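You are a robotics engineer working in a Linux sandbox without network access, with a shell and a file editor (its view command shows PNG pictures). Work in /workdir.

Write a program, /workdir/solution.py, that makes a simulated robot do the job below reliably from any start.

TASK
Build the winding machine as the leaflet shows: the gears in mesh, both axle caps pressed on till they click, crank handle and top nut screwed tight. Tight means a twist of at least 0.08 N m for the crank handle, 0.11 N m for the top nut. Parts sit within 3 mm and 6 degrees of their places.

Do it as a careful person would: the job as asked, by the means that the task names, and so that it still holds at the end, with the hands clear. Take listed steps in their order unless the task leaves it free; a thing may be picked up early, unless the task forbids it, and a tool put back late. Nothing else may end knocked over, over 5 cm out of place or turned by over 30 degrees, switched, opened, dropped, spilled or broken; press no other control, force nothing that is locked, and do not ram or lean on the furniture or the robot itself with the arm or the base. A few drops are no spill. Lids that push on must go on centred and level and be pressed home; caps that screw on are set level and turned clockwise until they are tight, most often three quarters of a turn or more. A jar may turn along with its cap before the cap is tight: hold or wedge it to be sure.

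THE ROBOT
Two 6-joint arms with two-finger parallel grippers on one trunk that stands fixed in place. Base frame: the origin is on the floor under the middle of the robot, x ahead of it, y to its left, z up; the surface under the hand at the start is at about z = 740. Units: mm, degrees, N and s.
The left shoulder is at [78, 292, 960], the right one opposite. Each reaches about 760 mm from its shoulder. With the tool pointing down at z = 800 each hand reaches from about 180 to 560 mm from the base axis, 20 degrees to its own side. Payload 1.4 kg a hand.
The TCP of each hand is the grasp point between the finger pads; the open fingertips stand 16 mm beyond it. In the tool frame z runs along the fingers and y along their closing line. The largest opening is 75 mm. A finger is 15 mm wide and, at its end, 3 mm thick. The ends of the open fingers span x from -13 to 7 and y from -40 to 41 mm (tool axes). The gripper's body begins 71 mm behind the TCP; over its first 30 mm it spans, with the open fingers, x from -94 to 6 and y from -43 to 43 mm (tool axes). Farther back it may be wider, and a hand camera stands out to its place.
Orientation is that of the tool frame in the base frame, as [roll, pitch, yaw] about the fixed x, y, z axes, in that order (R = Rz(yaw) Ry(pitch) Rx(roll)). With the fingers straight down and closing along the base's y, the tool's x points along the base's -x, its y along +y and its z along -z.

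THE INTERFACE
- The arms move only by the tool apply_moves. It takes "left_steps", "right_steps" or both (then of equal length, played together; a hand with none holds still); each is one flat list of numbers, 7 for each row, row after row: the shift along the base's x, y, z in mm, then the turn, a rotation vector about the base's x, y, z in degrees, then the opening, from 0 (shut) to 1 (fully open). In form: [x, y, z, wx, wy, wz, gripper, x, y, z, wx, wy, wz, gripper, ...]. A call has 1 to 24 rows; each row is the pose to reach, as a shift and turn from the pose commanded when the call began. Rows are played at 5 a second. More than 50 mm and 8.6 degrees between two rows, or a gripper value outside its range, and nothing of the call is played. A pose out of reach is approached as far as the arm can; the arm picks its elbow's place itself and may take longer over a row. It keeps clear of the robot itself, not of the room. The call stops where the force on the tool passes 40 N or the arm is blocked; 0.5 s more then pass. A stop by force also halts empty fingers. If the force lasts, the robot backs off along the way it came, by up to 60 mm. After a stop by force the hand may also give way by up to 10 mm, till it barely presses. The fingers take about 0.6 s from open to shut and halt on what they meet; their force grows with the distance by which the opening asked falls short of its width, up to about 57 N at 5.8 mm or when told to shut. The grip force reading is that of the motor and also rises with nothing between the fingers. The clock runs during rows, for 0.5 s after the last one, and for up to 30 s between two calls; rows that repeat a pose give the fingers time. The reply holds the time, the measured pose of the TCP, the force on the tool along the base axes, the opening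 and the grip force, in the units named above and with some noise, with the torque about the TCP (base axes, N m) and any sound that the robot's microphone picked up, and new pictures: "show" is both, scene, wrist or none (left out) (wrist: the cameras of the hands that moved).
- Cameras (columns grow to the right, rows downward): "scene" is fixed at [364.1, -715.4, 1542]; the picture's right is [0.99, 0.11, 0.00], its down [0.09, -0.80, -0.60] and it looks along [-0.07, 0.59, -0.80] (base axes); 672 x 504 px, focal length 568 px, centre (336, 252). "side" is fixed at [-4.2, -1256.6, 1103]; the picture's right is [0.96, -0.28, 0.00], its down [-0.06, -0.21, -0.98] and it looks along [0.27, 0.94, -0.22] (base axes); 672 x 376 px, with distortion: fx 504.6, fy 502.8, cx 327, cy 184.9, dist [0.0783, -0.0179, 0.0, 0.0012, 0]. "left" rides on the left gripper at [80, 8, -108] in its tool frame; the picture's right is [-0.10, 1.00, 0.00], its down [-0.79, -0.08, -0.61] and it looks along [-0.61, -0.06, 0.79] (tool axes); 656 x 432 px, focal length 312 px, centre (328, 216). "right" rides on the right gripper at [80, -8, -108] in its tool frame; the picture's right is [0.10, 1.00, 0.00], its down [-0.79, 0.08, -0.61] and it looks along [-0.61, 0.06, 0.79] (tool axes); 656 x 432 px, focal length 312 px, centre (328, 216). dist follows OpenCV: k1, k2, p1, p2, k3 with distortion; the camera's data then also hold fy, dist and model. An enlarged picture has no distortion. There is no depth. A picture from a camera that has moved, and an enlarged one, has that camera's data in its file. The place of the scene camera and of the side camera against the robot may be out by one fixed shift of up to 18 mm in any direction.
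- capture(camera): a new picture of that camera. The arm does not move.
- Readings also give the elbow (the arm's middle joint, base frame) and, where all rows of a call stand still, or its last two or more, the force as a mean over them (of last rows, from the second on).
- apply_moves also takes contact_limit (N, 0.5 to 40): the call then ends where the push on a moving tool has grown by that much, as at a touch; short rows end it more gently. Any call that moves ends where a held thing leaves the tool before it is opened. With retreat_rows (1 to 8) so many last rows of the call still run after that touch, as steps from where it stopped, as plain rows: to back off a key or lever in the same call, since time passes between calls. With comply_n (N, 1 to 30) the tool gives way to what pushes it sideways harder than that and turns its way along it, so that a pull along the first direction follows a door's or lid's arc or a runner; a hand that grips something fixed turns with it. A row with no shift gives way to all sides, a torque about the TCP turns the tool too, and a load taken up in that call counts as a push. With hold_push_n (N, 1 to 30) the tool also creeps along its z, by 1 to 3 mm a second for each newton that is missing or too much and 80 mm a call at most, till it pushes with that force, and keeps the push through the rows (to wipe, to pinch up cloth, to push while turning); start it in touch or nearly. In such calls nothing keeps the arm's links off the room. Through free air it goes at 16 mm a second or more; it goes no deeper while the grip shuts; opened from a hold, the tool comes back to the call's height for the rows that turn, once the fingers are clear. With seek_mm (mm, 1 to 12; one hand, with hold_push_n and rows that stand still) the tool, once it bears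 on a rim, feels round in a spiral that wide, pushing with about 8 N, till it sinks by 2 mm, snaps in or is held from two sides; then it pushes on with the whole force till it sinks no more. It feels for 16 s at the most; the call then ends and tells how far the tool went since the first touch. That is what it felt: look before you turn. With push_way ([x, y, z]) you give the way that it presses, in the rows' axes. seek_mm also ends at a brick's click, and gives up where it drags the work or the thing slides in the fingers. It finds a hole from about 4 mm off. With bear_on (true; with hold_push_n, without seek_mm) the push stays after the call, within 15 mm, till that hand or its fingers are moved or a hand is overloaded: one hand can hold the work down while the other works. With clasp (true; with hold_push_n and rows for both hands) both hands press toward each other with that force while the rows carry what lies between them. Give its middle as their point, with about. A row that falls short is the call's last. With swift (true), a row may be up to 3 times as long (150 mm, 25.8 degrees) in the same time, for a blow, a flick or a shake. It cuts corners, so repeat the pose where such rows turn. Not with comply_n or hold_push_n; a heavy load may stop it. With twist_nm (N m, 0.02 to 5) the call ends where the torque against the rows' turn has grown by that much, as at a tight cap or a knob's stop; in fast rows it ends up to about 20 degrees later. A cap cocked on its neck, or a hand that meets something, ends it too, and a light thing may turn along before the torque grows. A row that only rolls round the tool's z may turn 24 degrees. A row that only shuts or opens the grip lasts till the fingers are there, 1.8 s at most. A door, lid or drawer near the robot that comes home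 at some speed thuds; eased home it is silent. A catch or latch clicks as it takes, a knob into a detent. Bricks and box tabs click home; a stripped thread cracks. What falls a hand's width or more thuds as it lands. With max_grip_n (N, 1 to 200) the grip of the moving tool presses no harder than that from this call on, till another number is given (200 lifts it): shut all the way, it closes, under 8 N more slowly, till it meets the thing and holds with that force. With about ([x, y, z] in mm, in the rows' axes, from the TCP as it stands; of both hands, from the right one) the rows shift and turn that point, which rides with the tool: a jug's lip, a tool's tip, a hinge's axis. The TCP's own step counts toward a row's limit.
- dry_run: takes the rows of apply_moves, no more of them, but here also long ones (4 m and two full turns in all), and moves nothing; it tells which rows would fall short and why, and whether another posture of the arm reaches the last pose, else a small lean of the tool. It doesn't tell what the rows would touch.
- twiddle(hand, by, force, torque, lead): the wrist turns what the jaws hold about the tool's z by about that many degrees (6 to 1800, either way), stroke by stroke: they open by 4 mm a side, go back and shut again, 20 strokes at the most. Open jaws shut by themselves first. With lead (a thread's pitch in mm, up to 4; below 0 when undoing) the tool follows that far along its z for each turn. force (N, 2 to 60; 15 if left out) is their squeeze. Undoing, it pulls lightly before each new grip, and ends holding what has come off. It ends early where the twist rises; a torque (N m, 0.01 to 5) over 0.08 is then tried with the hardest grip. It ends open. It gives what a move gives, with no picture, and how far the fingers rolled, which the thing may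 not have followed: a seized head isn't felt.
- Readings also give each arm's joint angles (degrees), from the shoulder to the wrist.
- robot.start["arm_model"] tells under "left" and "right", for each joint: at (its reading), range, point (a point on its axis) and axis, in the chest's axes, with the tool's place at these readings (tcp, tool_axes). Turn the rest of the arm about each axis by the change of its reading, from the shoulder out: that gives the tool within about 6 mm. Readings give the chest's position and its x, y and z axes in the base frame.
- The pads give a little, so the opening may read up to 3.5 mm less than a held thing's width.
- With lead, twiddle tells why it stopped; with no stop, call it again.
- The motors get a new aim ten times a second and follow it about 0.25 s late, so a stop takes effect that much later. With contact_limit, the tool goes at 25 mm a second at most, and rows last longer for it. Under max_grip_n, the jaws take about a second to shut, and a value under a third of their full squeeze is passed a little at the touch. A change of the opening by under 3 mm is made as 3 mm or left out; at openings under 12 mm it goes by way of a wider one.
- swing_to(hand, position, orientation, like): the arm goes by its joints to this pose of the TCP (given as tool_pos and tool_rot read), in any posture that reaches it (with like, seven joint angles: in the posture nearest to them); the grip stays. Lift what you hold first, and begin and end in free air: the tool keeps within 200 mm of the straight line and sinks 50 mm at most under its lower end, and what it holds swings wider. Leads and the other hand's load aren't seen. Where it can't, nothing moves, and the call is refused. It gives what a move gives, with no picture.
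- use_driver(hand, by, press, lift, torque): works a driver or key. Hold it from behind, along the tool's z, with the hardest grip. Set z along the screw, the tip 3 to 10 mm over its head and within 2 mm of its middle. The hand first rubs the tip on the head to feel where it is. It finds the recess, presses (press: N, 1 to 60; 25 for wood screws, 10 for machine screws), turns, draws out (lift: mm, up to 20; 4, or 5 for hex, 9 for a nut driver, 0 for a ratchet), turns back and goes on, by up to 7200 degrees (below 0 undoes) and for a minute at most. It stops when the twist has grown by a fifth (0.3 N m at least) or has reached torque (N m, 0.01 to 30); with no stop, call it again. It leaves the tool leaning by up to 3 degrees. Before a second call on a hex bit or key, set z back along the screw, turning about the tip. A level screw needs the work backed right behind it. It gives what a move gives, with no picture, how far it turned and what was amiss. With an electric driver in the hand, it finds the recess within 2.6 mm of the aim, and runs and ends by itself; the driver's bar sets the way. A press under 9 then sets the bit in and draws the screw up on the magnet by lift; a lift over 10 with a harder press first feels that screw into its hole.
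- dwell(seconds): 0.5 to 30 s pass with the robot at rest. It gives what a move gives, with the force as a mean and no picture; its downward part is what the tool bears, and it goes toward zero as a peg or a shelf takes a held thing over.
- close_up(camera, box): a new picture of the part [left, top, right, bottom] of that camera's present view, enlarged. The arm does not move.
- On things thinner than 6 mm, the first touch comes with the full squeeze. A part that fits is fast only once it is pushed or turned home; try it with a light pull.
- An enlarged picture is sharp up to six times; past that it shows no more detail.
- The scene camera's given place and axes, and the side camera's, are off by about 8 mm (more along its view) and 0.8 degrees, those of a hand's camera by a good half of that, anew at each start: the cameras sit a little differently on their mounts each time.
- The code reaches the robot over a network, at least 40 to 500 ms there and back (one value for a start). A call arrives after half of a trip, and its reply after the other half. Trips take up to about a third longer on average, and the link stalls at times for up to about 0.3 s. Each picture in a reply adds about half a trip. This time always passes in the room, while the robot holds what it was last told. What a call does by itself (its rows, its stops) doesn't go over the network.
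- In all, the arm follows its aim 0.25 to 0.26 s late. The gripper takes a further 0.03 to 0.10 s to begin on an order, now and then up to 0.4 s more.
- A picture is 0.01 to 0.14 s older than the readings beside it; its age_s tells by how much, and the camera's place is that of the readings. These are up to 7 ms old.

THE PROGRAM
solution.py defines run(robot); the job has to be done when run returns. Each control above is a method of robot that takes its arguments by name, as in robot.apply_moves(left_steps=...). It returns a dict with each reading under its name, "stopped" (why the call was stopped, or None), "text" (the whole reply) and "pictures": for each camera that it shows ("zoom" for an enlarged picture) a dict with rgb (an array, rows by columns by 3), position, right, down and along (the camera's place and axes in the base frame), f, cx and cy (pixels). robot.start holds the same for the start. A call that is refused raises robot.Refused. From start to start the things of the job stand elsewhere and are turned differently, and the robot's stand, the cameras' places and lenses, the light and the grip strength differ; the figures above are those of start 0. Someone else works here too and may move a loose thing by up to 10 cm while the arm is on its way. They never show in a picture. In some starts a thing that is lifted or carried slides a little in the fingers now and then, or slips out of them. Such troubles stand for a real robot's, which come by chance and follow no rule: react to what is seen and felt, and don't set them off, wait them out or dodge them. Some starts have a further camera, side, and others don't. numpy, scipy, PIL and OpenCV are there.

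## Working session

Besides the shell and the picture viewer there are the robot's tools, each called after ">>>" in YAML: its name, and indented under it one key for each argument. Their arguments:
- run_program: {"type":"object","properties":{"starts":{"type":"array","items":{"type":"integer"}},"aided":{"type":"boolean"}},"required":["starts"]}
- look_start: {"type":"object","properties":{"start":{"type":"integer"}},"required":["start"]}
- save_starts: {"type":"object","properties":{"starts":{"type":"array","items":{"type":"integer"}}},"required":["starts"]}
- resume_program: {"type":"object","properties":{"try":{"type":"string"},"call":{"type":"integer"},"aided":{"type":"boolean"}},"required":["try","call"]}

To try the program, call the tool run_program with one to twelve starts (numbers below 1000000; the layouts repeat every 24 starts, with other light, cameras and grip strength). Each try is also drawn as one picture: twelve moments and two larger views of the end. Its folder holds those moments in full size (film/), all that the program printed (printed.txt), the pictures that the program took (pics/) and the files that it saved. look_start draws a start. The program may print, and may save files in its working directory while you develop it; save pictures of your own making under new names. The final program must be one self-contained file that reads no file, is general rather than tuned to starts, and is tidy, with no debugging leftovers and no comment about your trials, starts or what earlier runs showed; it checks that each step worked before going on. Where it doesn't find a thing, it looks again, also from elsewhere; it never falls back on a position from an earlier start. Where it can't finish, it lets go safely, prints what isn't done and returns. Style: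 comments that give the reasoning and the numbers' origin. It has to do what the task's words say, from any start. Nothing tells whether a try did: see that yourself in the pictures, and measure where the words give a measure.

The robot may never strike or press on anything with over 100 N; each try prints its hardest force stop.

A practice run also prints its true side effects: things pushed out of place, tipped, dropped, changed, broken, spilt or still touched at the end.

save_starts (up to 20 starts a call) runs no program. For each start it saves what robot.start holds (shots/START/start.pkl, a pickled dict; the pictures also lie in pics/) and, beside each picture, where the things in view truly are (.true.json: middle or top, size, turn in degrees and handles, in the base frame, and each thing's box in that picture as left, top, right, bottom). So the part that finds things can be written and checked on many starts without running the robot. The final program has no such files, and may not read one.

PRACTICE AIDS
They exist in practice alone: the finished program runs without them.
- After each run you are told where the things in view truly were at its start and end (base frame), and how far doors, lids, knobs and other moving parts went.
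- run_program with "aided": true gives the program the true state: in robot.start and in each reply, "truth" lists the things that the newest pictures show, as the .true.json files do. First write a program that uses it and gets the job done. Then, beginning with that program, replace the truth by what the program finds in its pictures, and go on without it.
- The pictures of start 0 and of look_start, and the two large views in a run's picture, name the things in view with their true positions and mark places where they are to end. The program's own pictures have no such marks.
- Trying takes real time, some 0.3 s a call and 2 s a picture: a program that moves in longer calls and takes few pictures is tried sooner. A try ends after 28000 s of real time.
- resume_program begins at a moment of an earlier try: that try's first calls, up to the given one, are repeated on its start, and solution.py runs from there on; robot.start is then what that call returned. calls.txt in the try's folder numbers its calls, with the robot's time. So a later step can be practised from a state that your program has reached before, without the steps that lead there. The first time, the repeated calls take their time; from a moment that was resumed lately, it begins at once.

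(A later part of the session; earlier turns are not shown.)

```bash
cd /workdir; cat src/h_hands.py
```

```text
from g_sight import *

# ---------------------------------------------------------------- going, taking, fitting and letting go

SLID = spread((2.5, 1, 2.5), (3, 7, 4))  # how far a part may have slid in the fingers, in the tool's axes
SHOVED = spread((6, 6, 0.01), (0.01, 0.01, 3))  # how far the base may have been shifted unnoticed
NUDGED = spread((6, 6, 2), (5, 5, 10))  # the same for a loose part
LEANS = (0, 10, -10, 20, -15, 30, -20, 40, -30, -40, 50, -50)


class Lost(Trouble):
    """A thing is not where it was last seen."""

    def __init__(self, thing):
        super().__init__(f"the {thing.name} is not where it was")
        self.thing = thing


class Hands(Sight):
    def other(self, arm):
        return self.arms["left" if arm.hand == "right" else "right"]

    def go(self, arm, T):
        if not arm.synced:
            arm.sync()
        goal, load = arm.joints_for(T), arm.held and (arm.held.shape, arm.held.local)
        for q in find_way(self.scene(), arm, self.other(arm), goal, arm.gap, load):
            arm.travel(q)

    def park(self, arm):
        arm.watching = None
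        rest = tool([270, 400 * SIDE[arm.hand], 970])
        if np.linalg.norm(arm.pose[:3, 3] - rest[:3, 3]) > 40:
            self.go(arm, rest)

    def view(self, arm, point, distance, yaw=None, lean=10, past=(), across=None):
        """Goes where the camera has the point well over the fingertips, near this yaw and lean if it can.
        It looks past these things, and across this direction."""
        yaws, leans = (a.ravel() for a in np.meshgrid(YAWS[::2], np.arange(-10, 81, 15)))
        Ts = np.array([tool([0, 0, 0], *angles) for angles in zip(yaws, leans)])
        C = Ts @ arm.mount
        rays = 0.96 * C[:, :3, 2] - 0.28 * C[:, :3, 1]
        Ts[:, :3, 3] = point - C[:, :3, 3] - rays * distance
        yaw = heading(arm.pose[:3, 1]) - 90 if yaw is None else yaw
        scene = self.scene()
        extra = (wrap(yaws - yaw) / 25) ** 2 + ((leans - lean) / 12) ** 2 + np.maximum(40 - scene.headroom(Ts, 75), 0)
        extra += [0 if apart(arm.hand, q, self.other(arm)) > 35 else np.inf for q in ik(arm.hand, Ts)]
        for thing in past:
            back = inv(thing.pose)
            extra += 30 * thing.shape.hides(apply(back, point - rays * distance), apply(back, point))
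        if across is not None:
            extra += 30 * (rays @ unit(across)) ** 4
        best = Options(scene, arm.hand, Ts, 75, (-15, 10), extra).best()[1]
        if best is not None:
            self.go(arm, Ts[best])
        return best is not None

    def watch(self, arm, point, target):
        """Has the other hand's camera join in each check, from another side: one camera tells depth poorly."""
        other = self.other(arm)
        past = [arm.fingers] + [t for t in self.things.values() if t.known and t not in (arm.held, target)]
        if self.view(other, point, 300, -70 * SIDE[other.hand], 25, past, point - arm.camera.pose[:3, 3]):
            other.watching = target

    def see(self, arm, thing, moved, points=None):
        if not self.look(arm, thing, moved, points):
            raise Lost(thing)

    def see_base(self, arm, near):
        """The base's axles and the edges around this point of it."""
        corners = apply(self.base.pose, BASE.corners)
        close = (np.linalg.norm((corners - near)[:, :2], axis=1) < 80) & (corners[:, 2] < near[2] + 30)
        self.see(arm, self.base, SHOVED, corners[close & (corners[:, 2] > TABLE + 10)])

    # -- taking

    def plan(self, part, seat, rises, turned=None, window=(0,), hands=SIDE, leans=LEANS):
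        """Arm, grasp and the tool's pose at the seat. turned(yaw) is the cost of seating the part at that
        yaw; window lists turns there (in steps of YAWS) that must be possible too."""
        if not part.shape.period and angle(part.pose[:3, 2], UP) > 3 and not part.keyed:
            # A round part's own yaw is free: chosen so that one of YAWS closes the fingers level.
            part.local = part.local @ spin(heading(part.pose[2, :3]))
        scene, best, limit = self.scene(part), None, np.inf
        between_yaws = np.zeros((36, 36)) if turned is None else turned(wrap(YAWS[None] - YAWS[:, None]))
        for lean in leans:
            for rank, grip in enumerate(GRIPS[part.shape]):
                for hand in hands:
                    take = grasp_options(scene, hand, part.shape, part.pose, grip, lean, (0, 15, 35))
                    put = grasp_options(scene, hand, part.shape, seat, grip, lean, rises)
                    fixed = between_yaws + (lean / 22) ** 2 + 2 * rank
                    rough = fixed + take.rough[:, None] + 1.5 * np.max([np.roll(put.rough, -k) for k in window], 0)
                    limit, n = cheapest(rough, lambda n: fixed.flat[n] + take.cost(n // 36) + 1.5 * max(
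                        put.cost((n + k) % 36) for k in window), limit)
                    if n is not None:
                        best = self.arms[hand], inv(part.pose) @ take.Ts[n // 36], grip[1], put.Ts[n % 36]
        return best

    def take(self, arm, part, G, width):
        """Takes the part with this grasp, looking at it anew on the way down."""
        planned = part.pose @ G
        self.park(self.other(arm))
        arm.grip(width + OPEN + 12)
        self.go(arm, raised(planned, 35))
        self.see(arm, part, NUDGED)
        if not part.shape.period:
            G = spin(heading((inv(part.pose) @ planned)[:3, 1]) - heading(G[:3, 1])) @ G
        if np.abs(gap6(part.pose @ G, planned, PAD) * [1, 1, 1, 1, 1, 0.4]).max() > 6:
            return False
        arm.line(raised(part.pose @ G, 18), about=PAD)
        arm.grip(width + OPEN)
        self.see(arm, part, NUDGED)
        arm.line(arm.dipped(part.pose @ G, -3, PAD), pace=7, about=PAD)
        self.see(arm, part, NUDGED)
        arm.trim(part.pose @ G, PAD, 0.7)
        arm.dip(gap6(arm.pose, part.pose @ G, PAD)[2], PAD)
        self.clasp(arm, part, width)
        arm.line(raised(arm.pose, 20 if part.shape is GUIDE else 8), pace=5, about=PAD, free=False, relax=False)
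        arm.line(raised(arm.pose, 25), about=PAD)
        self.see(arm, part, SLID)
        return True

    def clasp(self, arm, part, width, newtons=45.0):
        arm.grip(0, newtons)
        # The pads give by up to 3.5 mm.
        gap = arm.gap
        if not -4.5 < gap - width < 3:
            arm.grip(width + OPEN)
            raise Trouble(f"the fingers closed to {gap:.0f} mm on the {part.name}")
        # Closing pads bring a part to their middle and lay its axis flat between them.
        local = inv(arm.pose) @ part.pose
        part.hand_to(arm, spread((0.7, 0.5, 0.6), (1.5, 2, 1.5)))
        pinch = local[:3, 3] + local[:3, 2] * ((PAD - local[:3, 3]) @ local[:3, 2])
        flat = rvec(tip_onto(local[:3, 2], local[:3, 2] * [1, 0, 1]))
        part.local, arm.held = nudge(local, np.r_[0, -pinch[1], 0, flat], pinch), part

    def let_go(self, arm, parent, rise=30.0):
        part = arm.held
        arm.grip(arm.gap + OPEN + 2)
        part.hand_to(parent, spread(0.6, 1.5))
        arm.held = None
        arm.strain()
        arm.line(raised(arm.pose, rise), pace=8, about=PAD, free=False)

    # -- fitting

    def fitted(self, arm, seat, period=0, near=None, guided=False):
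        """The tool's pose that has the held part on the seat, turned as little as its fit allows. A part
        pivots easily between the pads, so once an axle guides it the hand need not lean after it."""
        local, now = arm.held.local, inv(seat) @ (arm.pose if near is None else near)
        if guided:
            upright = tip_onto(local[:3, 2] * [1, 0, 1], now[2, :3] * [1, 0, 1])
            local = nudge(local, np.r_[0, 0, 0, rvec(upright)], PAD)
        R = (now @ local)[:3, :3]
        yaw = heading((tip_onto(R[:, 2], UP) @ R)[:, 0])
        return seat @ spin(period * round(yaw / period) if period else yaw) @ inv(local)

    def offset(self, part, seat):
        """The part's foot in the seat's frame."""
        return (inv(seat) @ part.pose)[:3, 3]

    def check(self, arm, seat, touched=True):
        """Looks at the held part and at the base; contact may have bent the arm and rocked the base."""
        if touched:
            arm.strain(0.2)
            arm.held.loosen(spread(0.2, (0.5, 1.5, 0.7)))
            self.base.loosen(spread((0.25, 0.25, 0.01), (0.01, 0.01, 0.15)))
        part, other = arm.held, self.other(arm)
        self.see(arm, part, SLID)
        if other.watching:
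            # That camera has not moved, so its pictures hold the base still and show what the work does.
            other.watching.loosen(spread(0.05, (0.2, 0.2, 1.5 * touched)))
            pic = self.zoom(other, np.vstack([apply(t.pose, t.shape.corners) for t in (part, other.watching)]))
            for thing in (self.base, other.watching, part):
                self.measure(other, pic, thing)
        self.look(arm, other.watching) if other.watching else self.see_base(
            arm, apply(seat, [0, 0, self.offset(part, seat)[2]]))

    def enter(self, arm, seat, height, depth, period=0, near=None):
        """Takes the held part's foot straight down through a roomy opening at this height over the seat.
        seat is a function, since each picture betters what is known of it."""
        part = arm.held
        for attempt in range(3):
            for rise in (12, 4):
                arm.line(raised(self.fitted(arm, seat(), period, near), height + rise), rise, part.local[:3, 3])
                self.check(arm, seat(), attempt > 0 and rise > 4)
            level = raised(self.fitted(arm, seat(), period, near), self.offset(part, seat())[2])
            arm.trim(level, part.local[:3, 3], 0.4, rolling=period > 0)
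            if self.lower(arm, seat, height - depth, period, 2.5, False) < height - 1.5:
                return
        raise Trouble(f"the {part.name} does not go on")

    def ease(self, arm, seat, height, period=0, hover=2.5, guided=True, seek=True):
        """The same for a tight opening, from just over it: aims with the wrist and dips by the shoulder.
        If that fails twice and the work stands firm, the robot feels for the opening."""
        part = arm.held
        for attempt in range(5):
            over = self.offset(part, seat())[2] - height
            if over < -1.6:
                return
            if attempt == 2 and seek:
                arm.press(8, seek_mm=3)
            else:
                if attempt or not 0.7 < over < hover + 2:
                    goal = raised(self.fitted(arm, seat(), period, guided=guided), height)
                    arm.line(arm.dipped(goal, -hover, part.local[:3, 3]), 2.5, part.local[:3, 3], free=not attempt)
                    self.check(arm, seat(), guided or attempt > 0)
                goal = raised(self.fitted(arm, seat(), period, guided=guided), height)
                arm.trim(goal, part.local[:3, 3], 0.22, rolling=period > 0)
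                arm.dip(self.offset(part, seat())[2] - height + 3.5, part.local[:3, 3])
            self.check(arm, seat())
        if self.offset(part, seat())[2] > height - 1.6:
            raise Trouble(f"the {part.name} does not go on")

    def lower(self, arm, seat, height, period=0, pace=6.0, guided=True):
        """Slides the held part down and tells how high over the seat it then is."""
        arm.line(raised(self.fitted(arm, seat(), period, guided=guided), height), pace, PAD, free=False)
        self.check(arm, seat())
        return self.offset(arm.held, seat())[2]

    def leave(self, arm, seat, rise):
        """Lets the part slide the rest of its way, and tells how high over its seat it stays."""
        part = arm.held
        where = inv(seat()) @ part.pose
        self.let_go(arm, self.base, rise)
        return self.height(arm, part, seat, heading(where[:3, 0]), where[2, 3])

    def height(self, arm, part, seat, yaw, up_to):
        """Finds a part that rests on its axle somewhere between its seat and this height."""
        self.see_base(arm, seat()[:3, 3])
        pic = self.zoom(arm, np.vstack([apply(raised(seat(), z), part.shape.corners) for z in (0, up_to)]))
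        tries = []
        for z in np.arange(0, max(up_to, 0) + 3, 4):
            part.put(inv(self.base.pose) @ raised(seat(), z) @ spin(yaw), spread((0.3, 0.3, 1.5), (1, 1, 4)), self.base)
            tries.append((self.match(arm, pic, part)[0], part.local))
        part.local = max(tries, key=lambda t: t[0])[1]
        if not self.measure(arm, pic, part):
            raise Lost(part)
        return self.offset(part, seat())[2]
```

```bash
cd /workdir; cat src/k_job.py; cat dev/rig.py; cat l.sh m.py dev/tr.py
```

```text
from h_hands import *

# ---------------------------------------------------------------- the leaflet's steps

TEETH = {SPINDLE: 12, IDLER: 16, LARGE: 36}
WASHER = DECK + 2  # the gears rest on washers


class Job(Hands):
    def on_base(self, x, z):
        return self.base.pose @ pose([x, 0, z])

    def calibrate(self, arm):
        """Views of the base from several sides show how far the arm's readings are off."""
        for yaw, lean in ((-30, 5), (10, 20), (-70, 5), (-40, 35)):
            if self.view(arm, apply(self.base.pose, [0, 0, 40]), 330, yaw * SIDE[arm.hand], lean):
                self.see(arm, self.base, SHOVED)

    def fetch(self, part, seat, rises, height, **needs):
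        """Takes the part and brings it to this height over its seat."""
        for _ in range(3):
            plan = self.plan(part, seat(), rises, **needs)
            if plan is None:
                raise Trouble(f"no grasp suits the {part.name}")
            arm, G, width, there = plan
            if self.take(arm, part, G, width):
                self.go(arm, raised(self.fitted(arm, seat(), 0, there), height))
                return arm, there
        raise Trouble(f"the {part.name} does not stay put")

    def put_spindle(self):
        part, seat = self.things["spindle gear"], lambda: self.on_base(TALL_X, WASHER)
        arm, there = self.fetch(part, seat, (5, 40, 80, 145), 150)
        self.enter(arm, seat, 127.5, 6.5, near=there)
        self.ease(arm, seat, 118)
        self.lower(arm, seat, 4)
        return self.leave(arm, seat, 85)

    def put_gear(self, name, x, mate):
        part, mate = self.things[name], self.things[mate]
        count = TEETH[part.shape]

        def seat():
            """Turned so that a tooth of it faces a gap of its mate, which lies toward -x."""
            yaw = heading((inv(self.base.pose) @ mate.pose)[:3, 0])
            return self.on_base(x, WASHER) @ spin(180 - (TEETH[mate.shape] * yaw + 180) / count)

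        def awkward(yaw):
            """The crank's insert should end up well away from the spindle and within a hand's easy reach."""
            turn = np.radians(yaw)[..., None]
            P = apply(seat(), 40 * (np.cos(turn) * [1, 0, 0] + np.sin(turn) * [0, 1, 0]))
            stack = np.linalg.norm(P - self.on_base(TALL_X, WASHER)[:3, 3], axis=-1)
            reach = np.hypot(P[..., 0] - 60, np.abs(P[..., 1]) - 300)
            return sum((np.maximum(excess, 0) / 15) ** 2 for excess in (145 - stack, reach - 440, 320 - P[..., 0]))

        arm, there = self.fetch(part, seat, (0, 20, 50), 55, turned=awkward if part.shape is LARGE else None)
        self.enter(arm, seat, 31.5, 6.5, 360 / count)
        self.ease(arm, seat, 22)
        self.lower(arm, seat, 13, 360 / count, pace=3)
        mate.parent and self.look(arm, mate, spread(0.1, (0.3, 0.3, 4)))
        arm.trim(raised(self.fitted(arm, seat(), 360 / count, guided=True), 12), part.local[:3, 3], 0.3, rolling=True)
        print('phase', gap6(self.fitted(arm, seat(), 360 / count), arm.pose, part.local[:3, 3]))
        self.lower(arm, seat, 0, 360 / count, pace=3)
        return self.leave(arm, seat, 40)

    def put_plate(self):
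        part, seat = self.things["yarn plate"], lambda: self.things["spindle gear"].pose @ pose([0, 0, 40.3])
        arm, there = self.fetch(part, seat, (6, 40, 105), 105, turned=quarters)
        self.check(arm, seat(), False)
        self.enter(arm, seat, 27.4, 7, 90)
        self.lower(arm, seat, 5, 90, pace=4)
        return self.leave(arm, seat, 85)

    def read_recess(self, arm):
        """Shows the core's underside to the other hand's camera."""
        part, other, s = arm.held, self.other(arm), SIDE[arm.hand]
        shown = pose([340, 70 * s, 1020], rot([-50 * s, 0, 0]))
        Ts = np.array([shown @ spin(yaw) @ inv(part.local) for yaw in YAWS])
        self.go(arm, Ts[Options(self.scene(), arm.hand, Ts, arm.gap).best()[1]])
        self.view(other, part.pose[:3, 3], 215, 85 * s, 65)
        pic, tries = self.zoom(other, apply(part.pose, CORE.corners), 15), []
        self.measure(other, pic, part, SLID)
        local = part.local
        for yaw in range(0, 90, 8):
            part.put(local @ spin(yaw), spread(0.5, 4), arm)
            tries.append((self.match(other, pic, part)[0], part.local))
        print('recess', np.round([t[0] for t in tries], 2))
        part.local = max(tries, key=lambda t: t[0])[1]
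        part.keyed = self.measure(other, pic, part)
        self.park(other)

    def put_core(self):
        part, seat = self.things["winding core"], lambda: self.things["spindle gear"].pose @ pose([0, 0, 56.3])
        for _ in range(3):
            arm, G, width, there = self.plan(part, seat(), (0, 40, 85), window=(-5, -2, 0, 2, 5))
            if self.take(arm, part, G, width):
                break
        self.read_recess(arm)
        Ts = np.array([seat() @ spin(yaw) @ inv(part.local) for yaw in range(0, 360, 90)])
        there = Ts[Options(self.scene(), arm.hand, Ts, arm.gap + OPEN, (0, 40, 85)).best()[1]]
        self.go(arm, raised(there, 92))
        self.check(arm, seat(), False)
        self.enter(arm, seat, 58, 12, 90)
        self.enter(arm, seat, 11.4, 6, 90)
        self.lower(arm, seat, 0, 90, pace=3)
        return self.leave(arm, seat, 45)

    def put_guide(self):
        part, seat = self.things["yarn guide"], lambda: self.on_base(SOCKET_X, DECK - 15)
        arm, there = self.fetch(part, seat, (0, 20, 45), 45, turned=lambda yaw: np.where(yaw % 180, np.inf, 0))
        self.enter(arm, seat, 15, 5, 180)
        self.lower(arm, seat, -1, 180, pace=3)
        return self.leave(arm, seat, 50)

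    def hover(self, arm, seat, height):
        arm.line(raised(self.fitted(arm, seat()), height), about=PAD)
        self.check(arm, seat(), False)

    def put_cap(self, name, x):
        part, seat = self.things[name], lambda: self.on_base(x, DECK + 25)
        arm, _ = self.fetch(part, seat, (0, 15, 35), 35)
        self.hover(arm, seat, 18)
        self.ease(arm, seat, 8.5, guided=False)
        arm.dip(self.offset(part, seat())[2] + 1, part.local[:3, 3])
        arm.grip(0)
        q, arm.sounds = arm.q, []
        for newtons in (10, 18, 25, 32):
            if not arm.sounds:
                arm.push(q, part.local[:3, 3], newtons)
                print('push', newtons, arm.reply[arm.hand + '_force'], arm.sounds)
        arm.push(arm.q, part.local[:3, 3], 0)
        return self.leave(arm, seat, 35)

    def start_thread(self, arm, seat, height, seek):
        """Sets the held part on its thread and turns it until a light pull no longer lifts it."""
        part = arm.held
        for _ in range(4):
            self.hover(arm, seat, height + 9)
            goal = raised(self.fitted(arm, seat()), height)
            arm.line(arm.dipped(goal, -3, part.local[:3, 3]), 3, part.local[:3, 3])
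            self.check(arm, seat(), False)
            arm.trim(raised(self.fitted(arm, seat()), height), part.local[:3, 3], 0.22)
            arm.dip(self.offset(part, seat())[2] - height + 4, part.local[:3, 3])
            self.check(arm, seat())
            start, held = raised(self.fitted(arm, seat()), self.offset(part, seat())[2] - 3), inv(seat()) @ arm.pose
            arm.twist(swept(seat(), inv(seat()) @ start, 0, -40))
            low = arm.pose[2, 3]
            arm.line(raised(arm.pose, 7), 3, free=False)
            print('rose', arm.pose[2, 3] - low)
            if arm.pose[2, 3] - low < 3.5:
                arm.line(raised(arm.pose, low - arm.pose[2, 3]), 3, free=False)
                self.check(arm, seat())
                return self.leave(arm, seat, 35)
            arm.line(raised(arm.pose, 10), free=False)
            arm.follow([arm.joints_for(T) for T in swept(seat(), inv(seat()) @ arm.pose, 0, 40)])
        raise Trouble(f"the {part.name} does not take its thread")

    def stroke(self, part):
        """Arm, first grasp and length of the best clockwise stroke that has room."""
        scene, grip, best = self.scene(part), GRIPS[part.shape][0], (0, None)
        for lean in (0, 15, -15, 25, 35, -30):
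            for hand in SIDE:
                options = grasp_options(scene, hand, part.shape, part.pose, grip, lean, (-6, 5, 35))
                costs = np.array([options.cost(i) for i in range(36)]) if np.isfinite(options.rough).sum() > 4 else []
                for i, n in ((i, n) for i in range(len(costs)) for n in range(4, 17)):
                    worth = n * (1 - abs(lean) / 70) / (1 + costs[np.arange(i - n, i + 1)].max() / 12)
                    if worth > best[0]:
                        best = worth, (self.arms[hand], inv(part.pose) @ options.Ts[i], 10 * n)
        if best[1] is None:
            raise Trouble(f"no hand has room to turn the {part.name}")
        return best[1]

    def screw(self, part):
        """Runs the part down with a light grip, which slips once it is home, and tightens it with a firm one."""
        width, turned, free, firm = GRIPS[part.shape][0][1], 0, [], 0
        part.local = pose(part.local[:3, 3])
        arm, G, span = self.stroke(part)
        print('stroke', arm.hand, span, angle(G[:3, 2], -UP))
        self.park(self.other(arm))
        arm.grip(width + OPEN + 6)
        self.go(arm, raised(part.pose @ G, 35))
        self.see_base(arm, part.mid)
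        arm.line(raised(part.pose @ G, 12), about=PAD)
        self.see(arm, part, spread((2, 2, 1), 0.2))
        arm.line(part.pose @ G, 5, PAD)
        while firm < 2:
            if turned > 11 * 360:
                raise Trouble(f"the {part.name} does not get tight")
            part.loosen(spread((0.6, 0.6, 0.3) if part.shape is HANDLE else (0.1, 0.1, 0.3), 0))
            self.see(arm, part, spread((2, 2, 1), 0.2))
            axis, light = pose(part.pose[:3, 3], self.base.pose[:3, :3]), span - 25 * (turned > 4.5 * 360)
            if not firm:
                arm.grip(0, 16)
                torque = arm.twist(swept(axis, G, 0, -light))
            if light == span:
                free.append(torque)
            else:
                arm.grip(0, 45)
                torque = arm.twist(swept(axis, G, -light, -span))
                firm = firm + 1 if torque > np.median(free) + 0.18 else 0
            print('turned', turned, f'torque {torque:.2f}', firm, part.local[:3, 3], apply(inv(axis) @ arm.pose, PAD))
            arm.grip(width + OPEN)
            turned += span
            part.local = raised(part.local, -span / 360 * (not firm))
            arm.follow([arm.joints_for(T) for T in swept(axis, G, -span, -light if firm else 0)])
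        arm.line(raised(arm.pose, 35), 8, PAD)

    def put_nut(self):
        part, seat = self.things["top nut"], lambda: self.on_base(TALL_X, DECK + 118)
        arm, _ = self.fetch(part, seat, (5, 20, 40), 40, window=(0, -2, -4))
        self.start_thread(arm, seat, 10.5, True)
        self.screw(part)

    def put_handle(self):
        part, gear = self.things["crank handle"], self.things["large gear"]

        def seat():
            return pose(apply(gear.pose, [40, 0, 2]), self.base.pose[:3, :3])

        arm, _ = self.fetch(part, seat, (4, 20, 40), 40, window=(0, -2, -4), leans=LEANS + (-45, 55, 60, 65))
        self.watch(arm, apply(seat(), [0, 0, 20]), gear)
        self.start_thread(arm, seat, 8, False)
        self.park(self.other(arm))
        self.screw(part)


def swept(axis, G, start, end):
    """The grasp G turned about the z axis of this pose, in steps of about 8 degrees with a soft start and end."""
    shares = np.cumsum([0.4] + [1] * int(abs(end - start) / 8) + [0.4])
    return [axis @ spin(start + (end - start) * share / shares[-1]) @ G for share in shares]


def quarters(yaw):
    return np.where(yaw % 90, np.inf, 0)
"""practice harness: truth seeding, logging, checkpoints"""
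import sys,glob,importlib;sys.path.insert(0,'/workdir/src')
top=importlib.import_module(sorted(glob.glob('/workdir/src/?_*.py'))[-1].split('/')[-1][:-3])
globals().update({k:v for k,v in vars(top).items() if not k.startswith('__')})
import pickle,time,io,traceback,g_sight,b_shape
np.set_printoptions(precision=2,suppress=True,linewidth=190)
NAMES={'machine base':'base','gear board':'right board','machine parts board':'left board','axle cap':'first cap','axle cap2':'second cap'}
def truth(r):
    d={}
    for t in r.get('truth',[]):
        n=t['name'];n=n+'2' if NAMES.get(n,n) in d else n;d[NAMES.get(n,n)]=t
    return d
class Bot:
    def __init__(s,robot,n=0): s.r=robot;s.n=n;s.start=robot.start;s.Refused=robot.Refused;s.last=robot.start;s.truth=truth(robot.start)
    def __getattr__(s,k):
        def f(**a):
            r=getattr(s.r,k)(**a);s.n+=1
            if 'time_s' in r: s.last=r
            s.truth.update(truth(r))
            for l in r['text'].splitlines():
                if 'sound' in l or 'heard' in l: print('   ##',s.n,l[:150])
            if r.get('stopped'): print('   ## stop',s.n,r['stopped'][:150])
            return r
        return f
def draw(pic,items,others=()):
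    im=pic.rgb[:,:,::-1].copy()
    for i,(sh,T) in enumerate(items):
        P,V=visible_edges(sh,T,pic,[x for j,x in enumerate(items) if j!=i and not isinstance(sh,Fingers)]+list(others),spacing=6)
        for u in pic.pixels(P): cv2.circle(im,tuple(np.rint(u*16).astype(int)),9,[(255,255,0),(255,0,255),(0,255,255),(255,128,0)][i%4],-1,cv2.LINE_AA,4)
    return im
LOG=[];VERB=[1]
_match=Sight.match;_measure=Sight.measure
def match(s,arm,pic,t,*a,**k):
    r=_match(s,arm,pic,t,*a,**k);s._m.append(r);return r
def measure(s,arm,pic,t,*a,**k):
    s._m=[];T0=t.seen_from(arm.camera)[0];c=time.process_time();ok=_measure(s,arm,pic,t,*a,**k);c=time.process_time()-c
    T=t.seen_from(arm.camera)[0];d=gap6(T,T0,t.shape.mid);n=s.robot.n
    if VERB[0]: print(f'   {n} {arm.hand[0]} {t.name[-8:]:8s} f{pic.f:.0f} sc',*[f'{m[0]:.2f}' for m in s._m],'d',np.round(d,1),f'{c:.1f}s' if ok else 'FAILED')
    cv2.imwrite(f'd{n:04d}{t.name[-4:].strip()}.jpg',draw(pic,[(t.shape,T)],s.hiders(arm,t)),[1,85])
    LOG.append(dict(n=n,name=t.name,hand=arm.hand,jpg=cv2.imencode('.jpg',pic.rgb,[1,97])[1],f=pic.f,c=pic.centre,T=T,T0=T0,cam=arm.camera.pose,gap=arm.gap,tool=inv(arm.camera.local),q=arm.q,way=arm.way,held=t.parent is arm,W=t.pose,score=max(m[0] for m in s._m),ok=ok,
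       all={o.name:o.pose for o in s.things.values() if o.known}))
    s._m=[];return ok
Sight.match=match;Sight.measure=measure;Sight._m=[]
def seed(w,n,t):
    sh=KIT[n];c=np.array(t['centre']);R=rot([0,0,t['yaw']])
    if 'board' in n: c[2]=740+sh.mid[2]
    if n=="base": c[2]=740.6+sh.mid[2]
    w.things[n].put(pose(c-R@sh.mid,R),spread((1,1,.4),(1,1,1) if t['tilt']==0 else (12,12,3)) if sh not in SLABS else spread((1,1,.2),(.05,.05,.6)))
SHAPES={k:v for k,v in vars(top).items() if isinstance(v,Shape)}
class P(pickle.Pickler):
    def persistent_id(s,o):
        if isinstance(o,Bot): return 'robot'
        if isinstance(o,Shape): return next((k for k,v in SHAPES.items() if v is o),None)
def mark(w,name=''):
    P(open(f'cp{w.robot.n}.pkl','wb')).dump(w.__dict__);print(f'== checkpoint {w.robot.n} {name} t={w.robot.last["time_s"]:.0f} real={time.time()-T00:.0f} cpu={time.process_time():.0f}')
def restore(cls,robot,run,n,start='*'):
    bot=Bot(robot,n)
    class U(pickle.Unpickler):
        def persistent_load(s,k): return bot if k=='robot' else SHAPES[k]
    SHAPES['BOARD']=RIGHT_BOARD;w=cls.__new__(cls);w.__dict__.update(U(open(glob.glob(f'/workdir/runs/{run:03d}_start{start}/cp{n}.pkl')[0],'rb')).load())
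    for a in w.arms.values(): a.__dict__.setdefault('watching',None)
    w.things['left board'].shape=LEFT_BOARD;return w
def rel(w,n):
    T=w.robot.truth;b=T['base'];t=T[n];p=rot([0,0,-b['yaw']])@(np.array(t['centre'])-b['centre'])
    print(f'   TRUE {n}: in base',p[:2],'foot',t['foot_top_z'][0]-761,'top',t['foot_top_z'][1]-761,'yaw',wrap(t['yaw']-b['yaw']),'tilt',t['tilt'],'base',b['centre'][:2],b['yaw'],b['tilt'])
def trace(cls,*names):
    for n in names:
        def mk(f,n):
            def g(s,*a,**k):
                r=f(s,*a,**k);print(f' {s.robot.n} {n}',*[x.name if isinstance(x,Thing) else x.hand if isinstance(x,Arm) else f'{x:.1f}' for x in a if isinstance(x,(Thing,Arm,float,int))],'->',f'{r:.2f}' if isinstance(r,(float,bool,np.bool_)) else r if isinstance(r,np.ndarray) and r.ndim==1 else '');return r
            return g
        setattr(cls,n,mk(getattr(cls,n),n))
T00=time.time()
def done(): pickle.dump(LOG,open('log.pkl','wb'))
def cheat():
    _see=Hands.see
    def see(s,arm,t,*a,**k):
        try: _see(s,arm,t,*a,**k)
        except Lost:
            tr=s.robot.truth[t.name]
            if t.parent is not None or np.linalg.norm((np.array(tr['centre'])-t.mid)[:2])<8: raise
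            print('RESEED',t.name);seed(s,t.name,tr);t.loosen(spread((3,3,0),(0,0,1)));_see(s,arm,t,a[0])
    Hands.see=see

def guarded(f):
    def run(robot):
        out=sys.stdout;sys.stdout=open('log.txt','w',buffering=1)
        try: f(robot)
        except BaseException as e:
            traceback.print_exc(file=sys.stdout);print('EXC',repr(e)[:200],[f'{x.name}:{x.lineno}' for x in traceback.extract_tb(e.__traceback__)[-5:]],file=out)
        finally: sys.stdout.flush();sys.stdout=out;done()
    return run

_send=Arm.send
def send(s,c,*a,**k):
    t=sys._getframe(1).f_code.co_name=='trim';q=s.q;_send(s,c,*a,**k)
    if t:
        f=sys._getframe(1).f_locals;open('trim.txt','a').write(repr(dict(n=s.robot.n,want=f['want'].round(2).tolist(),kick=f['kick'][3:].round(2).tolist(),fr=f['friction'][3:].round(2).tolist(),dq=(s.q-q).round(2).tolist()))+'\n')
Arm.send=send
def begin(robot,hands=('left','right')):
    w=Job(Bot(robot))
    for n,t in truth(robot.start).items():
        if n in KIT: seed(w,n,t)
    for h in ('left','right'):
        a=w.arms[h];a.sync();w.measure(a,a.picture(),a.fingers)
    for h in hands:
        a=w.arms[h];w.park(w.other(a));w.calibrate(a)
    mark(w);return w
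def layout(robot):
    from tr import things
    c=truth(robot.start)['base']['centre']
    return min(range(20),key=lambda s:np.linalg.norm(np.subtract(things(s)['machine base']['centre'],c)))
def seed_handle(w):
    arm=w.arms['right'];part=w.things['crank handle'];t=w.robot.truth['crank handle'];w.park(w.arms['left'])
    w.view(arm,np.array(t['centre']),170,0);pic=w.zoom(arm,np.array(t['centre'])+np.array([[-30,-30,0],[30,30,0],[30,-30,0],[-30,30,0]]))
    best=[]
    for d in range(0,360,30):
        R=rot([0,0,d])@rot([0,t['tilt'],0]);part.put(pose(t['centre']-R@HANDLE.mid,R),spread(2,(8,8,12)));best.append((w.match(arm,pic,part)[0],part.local))
    part.local=max(best,key=lambda b:b[0])[1];w.measure(arm,pic,part)
#!/bin/bash
# compact log of the newest n runs
for d in $(ls -d /workdir/runs/* | tail -${1:-1}); do echo $d; grep -v "sc 0.[5-9]" $d/log.txt | grep -v '^    [ ~a-z^]*[~^]' | grep -v 'File "/workdir/dev\|r=f(s\|try: f(robot' | awk '/offset/{o=$0;next} {if(o!="")print o;o="";print}' | cut -c1-${2:-140}; done
import sys,glob,cv2,numpy as np;sys.path.insert(0,'/workdir/dev')
from mos import mosaic
r,s=sys.argv[1].split('_')
d=f'/workdir/runs/{int(r):03d}_start{s}'
fs=[f for n in sys.argv[2:] for f in sorted(glob.glob(f'{d}/d{int(n):04d}*.jpg'))[-1:]]
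ims=[cv2.imread(f) for f in fs];g=min(2.2,110/np.mean([i.mean() for i in ims]))
mosaic([np.clip(i*max(g,1),0,255).astype('uint8') for i in ims],min(3,len(fs)) if len(fs)!=4 else 2,'/workdir/v/m.jpg',.75 if len(fs)>4 else .9)
import json,numpy as np
def things(s):
    T={}
    for cam in ['scene','right','left','side']:
        for t in json.load(open(f'/workdir/shots/{s}/pics/000_{cam}.true.json'))['things']:
            T[(t['name'],tuple(t['centre']))]=t
    d={}
    for k,t in sorted(T.items()): d[k[0]+'2' if k[0] in d else k[0]]=t
    return d
```

View /workdir/start0/pics/000_scene.png

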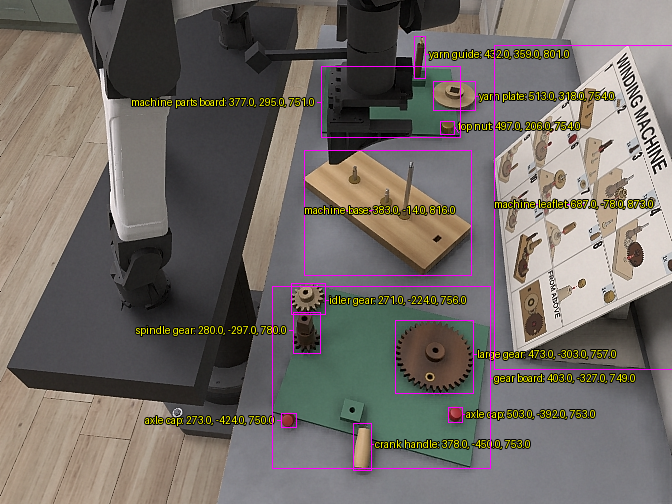

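```bash
cd /workdir; cat runs/030_start7/log.txt | grep -v "sc 0.[5-9]" | tail -60 | cut -c1-170; echo; grep turned runs/030_start2/log.txt | cut -c1-150; cat shots/0/pics/000_scene.true.json | python3 -c "
import json,sys
d=json.load(sys.stdin)
for t in d['things']: print(t)"
```

```text
 100 offset first cap -> [ 0.04 -0.37  6.45]
 102 dip 7.5 -> 
push 10 [2.4, 1.6, 15.3] []
   ## 105 heard: snap
push 18 [1.6, 0.7, 21.8] ['heard: snap']
 110 offset first cap -> [-0.06  0.06 -0.85]
 110 leave right 35.0 -> -0.85
   TRUE first cap: in base [74.97 -0.28] foot 26.0 top 40.0 yaw -50.0 tilt 0 base [436.0, -110.0] -99.0 0
== checkpoint 110  t=172 real=145 cpu=34
== checkpoint 113  t=177 real=149 cpu=36
 125 dip 4.7 -> 
 126 clasp right crank handle 20.6 -> 
 129 take right crank handle 20.6 -> 1.00
   137 l k handle f994 sc 0.49 d [ 0.6 -1.2  0.8 -0.5 -0.1 -0. ] 0.1s
   141 l k handle f1034 sc 0.46 d [ 0.1 -0.   0.1 -0.   0.8  0. ] 0.0s
 148 offset crank handle -> [-0.33  2.46 11.25]
 150 dip 7.3 -> 
 153 offset crank handle -> [0.29 1.4  5.45]
rose 0.8493730612188983
   158 l k handle f1095 sc 0.49 d [ 0.7 -0.9  0.  -0.2  0.1  0.2] 0.1s
 163 offset crank handle -> [0.04 0.8  8.04]
 163 leave right 35.0 -> 8.04
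stroke right 160 0.00011459665254114654
turned 0 torque 0.05 0 [ 91.1  -35.37  31.89] [-2.42 -0.5  42.84]
turned 160 torque -0.01 0 [ 90.6  -35.17  31.46] [-4.08 -3.27 43.47]
turned 320 torque 0.08 0 [ 90.21 -35.27  31.09] [-3.91 -2.14 41.93]
turned 480 torque 0.15 0 [ 90.4  -35.22  30.67] [-3.83 -1.63 42.45]
turned 640 torque 0.04 0 [ 90.77 -35.2   30.28] [-4.24 -2.05 42.88]
turned 800 torque 0.22 0 [ 89.66 -35.55  29.86] [-3.71 -2.02 43.03]
turned 960 torque 0.01 0 [ 90.6  -34.94  29.44] [-4.31 -1.94 42.2 ]
turned 1120 torque 0.10 0 [ 88.81 -35.56  29.05] [-4.73 -4.11 42.94]
turned 1280 torque 0.18 0 [ 88.75 -35.82  28.48] [-11.36  -3.19  43.62]
   ## stop 220 stopped in row 22 (right hand): the held thing left the tool; the commanded pose is now the measured one
Traceback (most recent call last):
  File "/workdir/dev/rig.py", line 88, in run
    try: f(robot)
         ~^^^^^^^
  File "solution.py", line 16, in run
    gear('large gear',LARGE_X);cap('first cap',LARGE_X);seed_handle(w);mark(w);w.put_handle();rel(w,'crank handle');mark(w)
                                                                               ~~~~~~~~~~~~^^
  File "/workdir/src/k_job.py", line 224, in put_handle
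    self.screw(part)
    ~~~~~~~~~~^^^^^^
  File "/workdir/src/k_job.py", line 194, in screw
    torque = arm.twist(swept(axis, G, 0, -light))
  File "/workdir/src/d_arm.py", line 263, in twist
    self.follow(path, free=False, relax=False)
    ~~~~~~~~~~~^^^^^^^^^^^^^^^^^^^^^^^^^^^^^^^
  File "/workdir/src/d_arm.py", line 152, in follow
    self.send(commands + commands[-1:] + [self.command(last) + extra] * relax)
    ~~~~~~~~~^^^^^^^^^^^^^^^^^^^^^^^^^^^^^^^^^^^^^^^^^^^^^^^^^^^^^^^^^^^^^^^^^
  File "/workdir/dev/rig.py", line 96, in send
    t=sys._getframe(1).f_code.co_name=='trim';q=s.q;_send(s,c,*a,**k)
                                                    ~~~~~^^^^^^^^^^^^
  File "/workdir/src/d_arm.py", line 119, in send
    self.heed(reply)
    ~~~~~~~~~^^^^^^^
  File "/workdir/src/d_arm.py", line 126, in heed
    raise Stopped(f"the {self.hand} arm was {reply['stopped']}")
d_arm.Stopped: the right arm was stopped in row 22 (right hand): the held thing left the tool; the commanded pose is now the measured one

turned 0 torque 1.32 0 [-46.09  -0.1  145.85] [-2.07 -2.07  7.28]
turned 110 torque -0.09 0 [-46.22  -0.1  145.47] [-1.06 -1.47 13.92]
turned 220 torque -0.72 0 [-46.29  -0.1  145.21] [-0.34 -0.61 12.55]
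turned 330 torque -0.45 0 [-46.33  -0.1  144.81] [-0.31 -0.66 15.1 ]
turned 440 torque -0.11 0 [-46.41  -0.1  144.4 ] [-0.48 -0.86 14.23]
turned 550 torque -0.14 0 [-46.41  -0.08 144.09] [ 0.37 -0.38 11.37]
turned 660 torque 0.19 0 [-46.45  -0.09 143.78] [ 0.03 -0.68 10.58]
turned 770 torque 0.05 0 [-46.49  -0.09 143.5 ] [-0.09 -0.19 11.75]
turned 880 torque 0.21 0 [-46.48  -0.07 143.22] [ 0.08 -0.36 11.15]
turned 990 torque -0.47 0 [-46.51  -0.07 142.87] [-0.25 -1.08 10.06]
turned 1100 torque -0.62 0 [-46.53  -0.07 142.52] [ 0.38 -0.12 12.33]
turned 1210 torque -0.74 0 [-46.58  -0.05 142.25] [ 0.16 -0.51 11.4 ]
turned 1320 torque -1.17 0 [-46.61  -0.06 141.92] [-0.02 -0.66 11.33]
turned 1430 torque 0.96 0 [-46.62  -0.09 141.6 ] [ 0.14 -1.07 10.88]
turned 1540 torque 0.36 0 [-46.65  -0.09 141.3 ] [ 0.16 -1.   10.59]
turned 1650 torque -0.50 0 [-46.66  -0.07 140.91] [ 0.67  0.3  12.71]
turned 1760 torque -0.39 0 [-46.67  -0.1  140.74] [ 0.02 -0.67 11.52]
turned 1870 torque -1.69 0 [-46.7   -0.09 140.43] [ 0.21 -0.36 11.25]
turned 1980 torque -0.78 0 [-46.8   -0.14 140.21] [ 0.5  -0.09 11.42]
turned 2090 torque -0.54 0 [-46.76  -0.16 139.86] [-0.1  -0.92 11.39]
turned 2200 torque -0.58 0 [-46.77  -0.16 139.59] [ 0.12 -0.73 12.01]
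turned 2310 torque -0.75 0 [-46.79  -0.15 139.39] [-0.17 -1.06 11.82]
turned 2420 torque 0.08 1 [-46.8   -0.15 139.28] [-0.11 -1.08 11.86]
turned 2530 torque -0.48 0 [-46.68  -0.23 139.35] [-1.26 -0.92 11.08]
turned 2640 torque 0.44 1 [-46.79  -0.22 139.2 ] [-1.62 -1.44 11.74]
turned 2750 torque -0.88 0 [-46.76  -0.24 139.37] [-1.22 -0.85 10.64]
turned 2860 torque -0.37 0 [-46.9   -0.25 139.26] [-1.18 -0.93 12.34]
turned 2970 torque -0.35 0 [-46.99  -0.22 139.18] [-0.76 -0.16 12.4 ]
turned 3080 torque 0.01 0 [-47.09  -0.23 139.16] [-1.35 -1.19 11.83]
turned 3190 torque 0.45 1 [-47.15  -0.19 139.13] [-0.86 -0.6  11.53]
turned 3300 torque -0.60 0 [-47.12  -0.23 139.38] [-1.22 -0.93 10.51]
turned 3410 torque 0.08 1 [-47.17  -0.21 139.24] [-0.94 -0.64 11.38]
turned 3520 torque -0.49 0 [-47.17  -0.22 139.42] [-1.91 -1.66 11.07]
turned 3630 torque -0.30 0 [-47.27  -0.2  139.31] [-1.61 -1.2  12.11]
turned 3740 torque -0.41 0 [-47.36  -0.19 139.21] [-0.99 -0.73 12.3 ]
turned 3850 torque 0.80 1 [-47.39  -0.14 139.15] [-1.28 -0.95 11.66]
turned 3960 torque -0.46 0 [-47.44  -0.16 139.3 ] [-0.88 -0.6  12.1 ]
{'name': 'machine base', 'centre': [383.0, -14.0, 816.0], 'size': [290.0, 130.0, 151.0], 'yaw': 141.0, 'tilt': 0, 'foot_top_z': [740.0, 891.0], 'box': [304, 150, 471, 275]}
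{'name': 'large gear', 'centre': [473.0, -303.0, 757.0], 'size': [114.0, 114.0, 22.0], 'yaw': -100.0, 'tilt': 0, 'foot_top_z': [746.0, 768.0], 'box': [395, 320, 473, 393]}
{'name': 'idler gear', 'centre': [271.0, -224.0, 756.0], 'size': [54.0, 54.0, 22.0], 'yaw': -34.0, 'tilt': 11, 'foot_top_z': [738.0, 773.0], 'box': [291, 283, 325, 314]}
{'name': 'spindle gear', 'centre': [280.0, -297.0, 780.0], 'size': [42.0, 42.0, 68.0], 'yaw': 169.0, 'tilt': 0, 'foot_top_z': [746.0, 814.0], 'box': [293, 312, 320, 353]}
{'name': 'yarn plate', 'centre': [513.0, 318.0, 754.0], 'size': [90.0, 90.0, 16.0], 'yaw': -14.0, 'tilt': 0, 'foot_top_z': [746.0, 762.0], 'box': [433, 81, 475, 110]}
{'name': 'winding core', 'centre': [282.0, 250.0, 776.0], 'size': [39.0, 39.0, 60.0], 'yaw': -97.0, 'tilt': 0, 'foot_top_z': [746.0, 806.0]}
{'name': 'yarn guide', 'centre': [432.0, 359.0, 801.0], 'size': [14.0, 23.0, 109.0], 'yaw': 4.0, 'tilt': 0, 'foot_top_z': [747.0, 856.0], 'box': [414, 36, 425, 78]}
{'name': 'axle cap', 'centre': [273.0, -424.0, 750.0], 'size': [18.0, 18.0, 14.0], 'yaw': 75.0, 'tilt': 28, 'foot_top_z': [739.0, 761.0], 'box': [281, 413, 296, 427]}
{'name': 'axle cap', 'centre': [503.0, -392.0, 753.0], 'size': [18.0, 18.0, 14.0], 'yaw': -118.0, 'tilt': 0, 'foot_top_z': [746.0, 760.0], 'box': [448, 407, 462, 422]}
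{'name': 'crank handle', 'centre': [378.0, -450.0, 753.0], 'size': [21.0, 21.0, 60.0], 'yaw': -178.0, 'tilt': 98, 'foot_top_z': [735.0, 770.0], 'box': [353, 423, 371, 470]}
{'name': 'top nut', 'centre': [497.0, 206.0, 754.0], 'size': [26.0, 26.0, 17.0], 'yaw': -161.0, 'tilt': 0, 'foot_top_z': [746.0, 763.0], 'box': [440, 121, 454, 134]}
{'name': 'machine parts board', 'centre': [377.0, 295.0, 751.0], 'size': [220.0, 280.0, 22.0], 'yaw': -86.0, 'tilt': 0, 'foot_top_z': [740.0, 762.0], 'box': [321, 66, 460, 137]}
{'name': 'gear board', 'centre': [403.0, -327.0, 749.0], 'size': [220.0, 280.0, 18.0], 'yaw': -100.0, 'tilt': 0, 'foot_top_z': [740.0, 758.0], 'box': [272, 286, 490, 468]}
{'name': 'machine leaflet', 'centre': [687.0, -78.0, 873.0], 'size': [420.0, 193.0, 265.0], 'yaw': -89.0, 'tilt': 0, 'foot_top_z': [740.0, 1005.0], 'box': [494, 45, 672, 369]}
```

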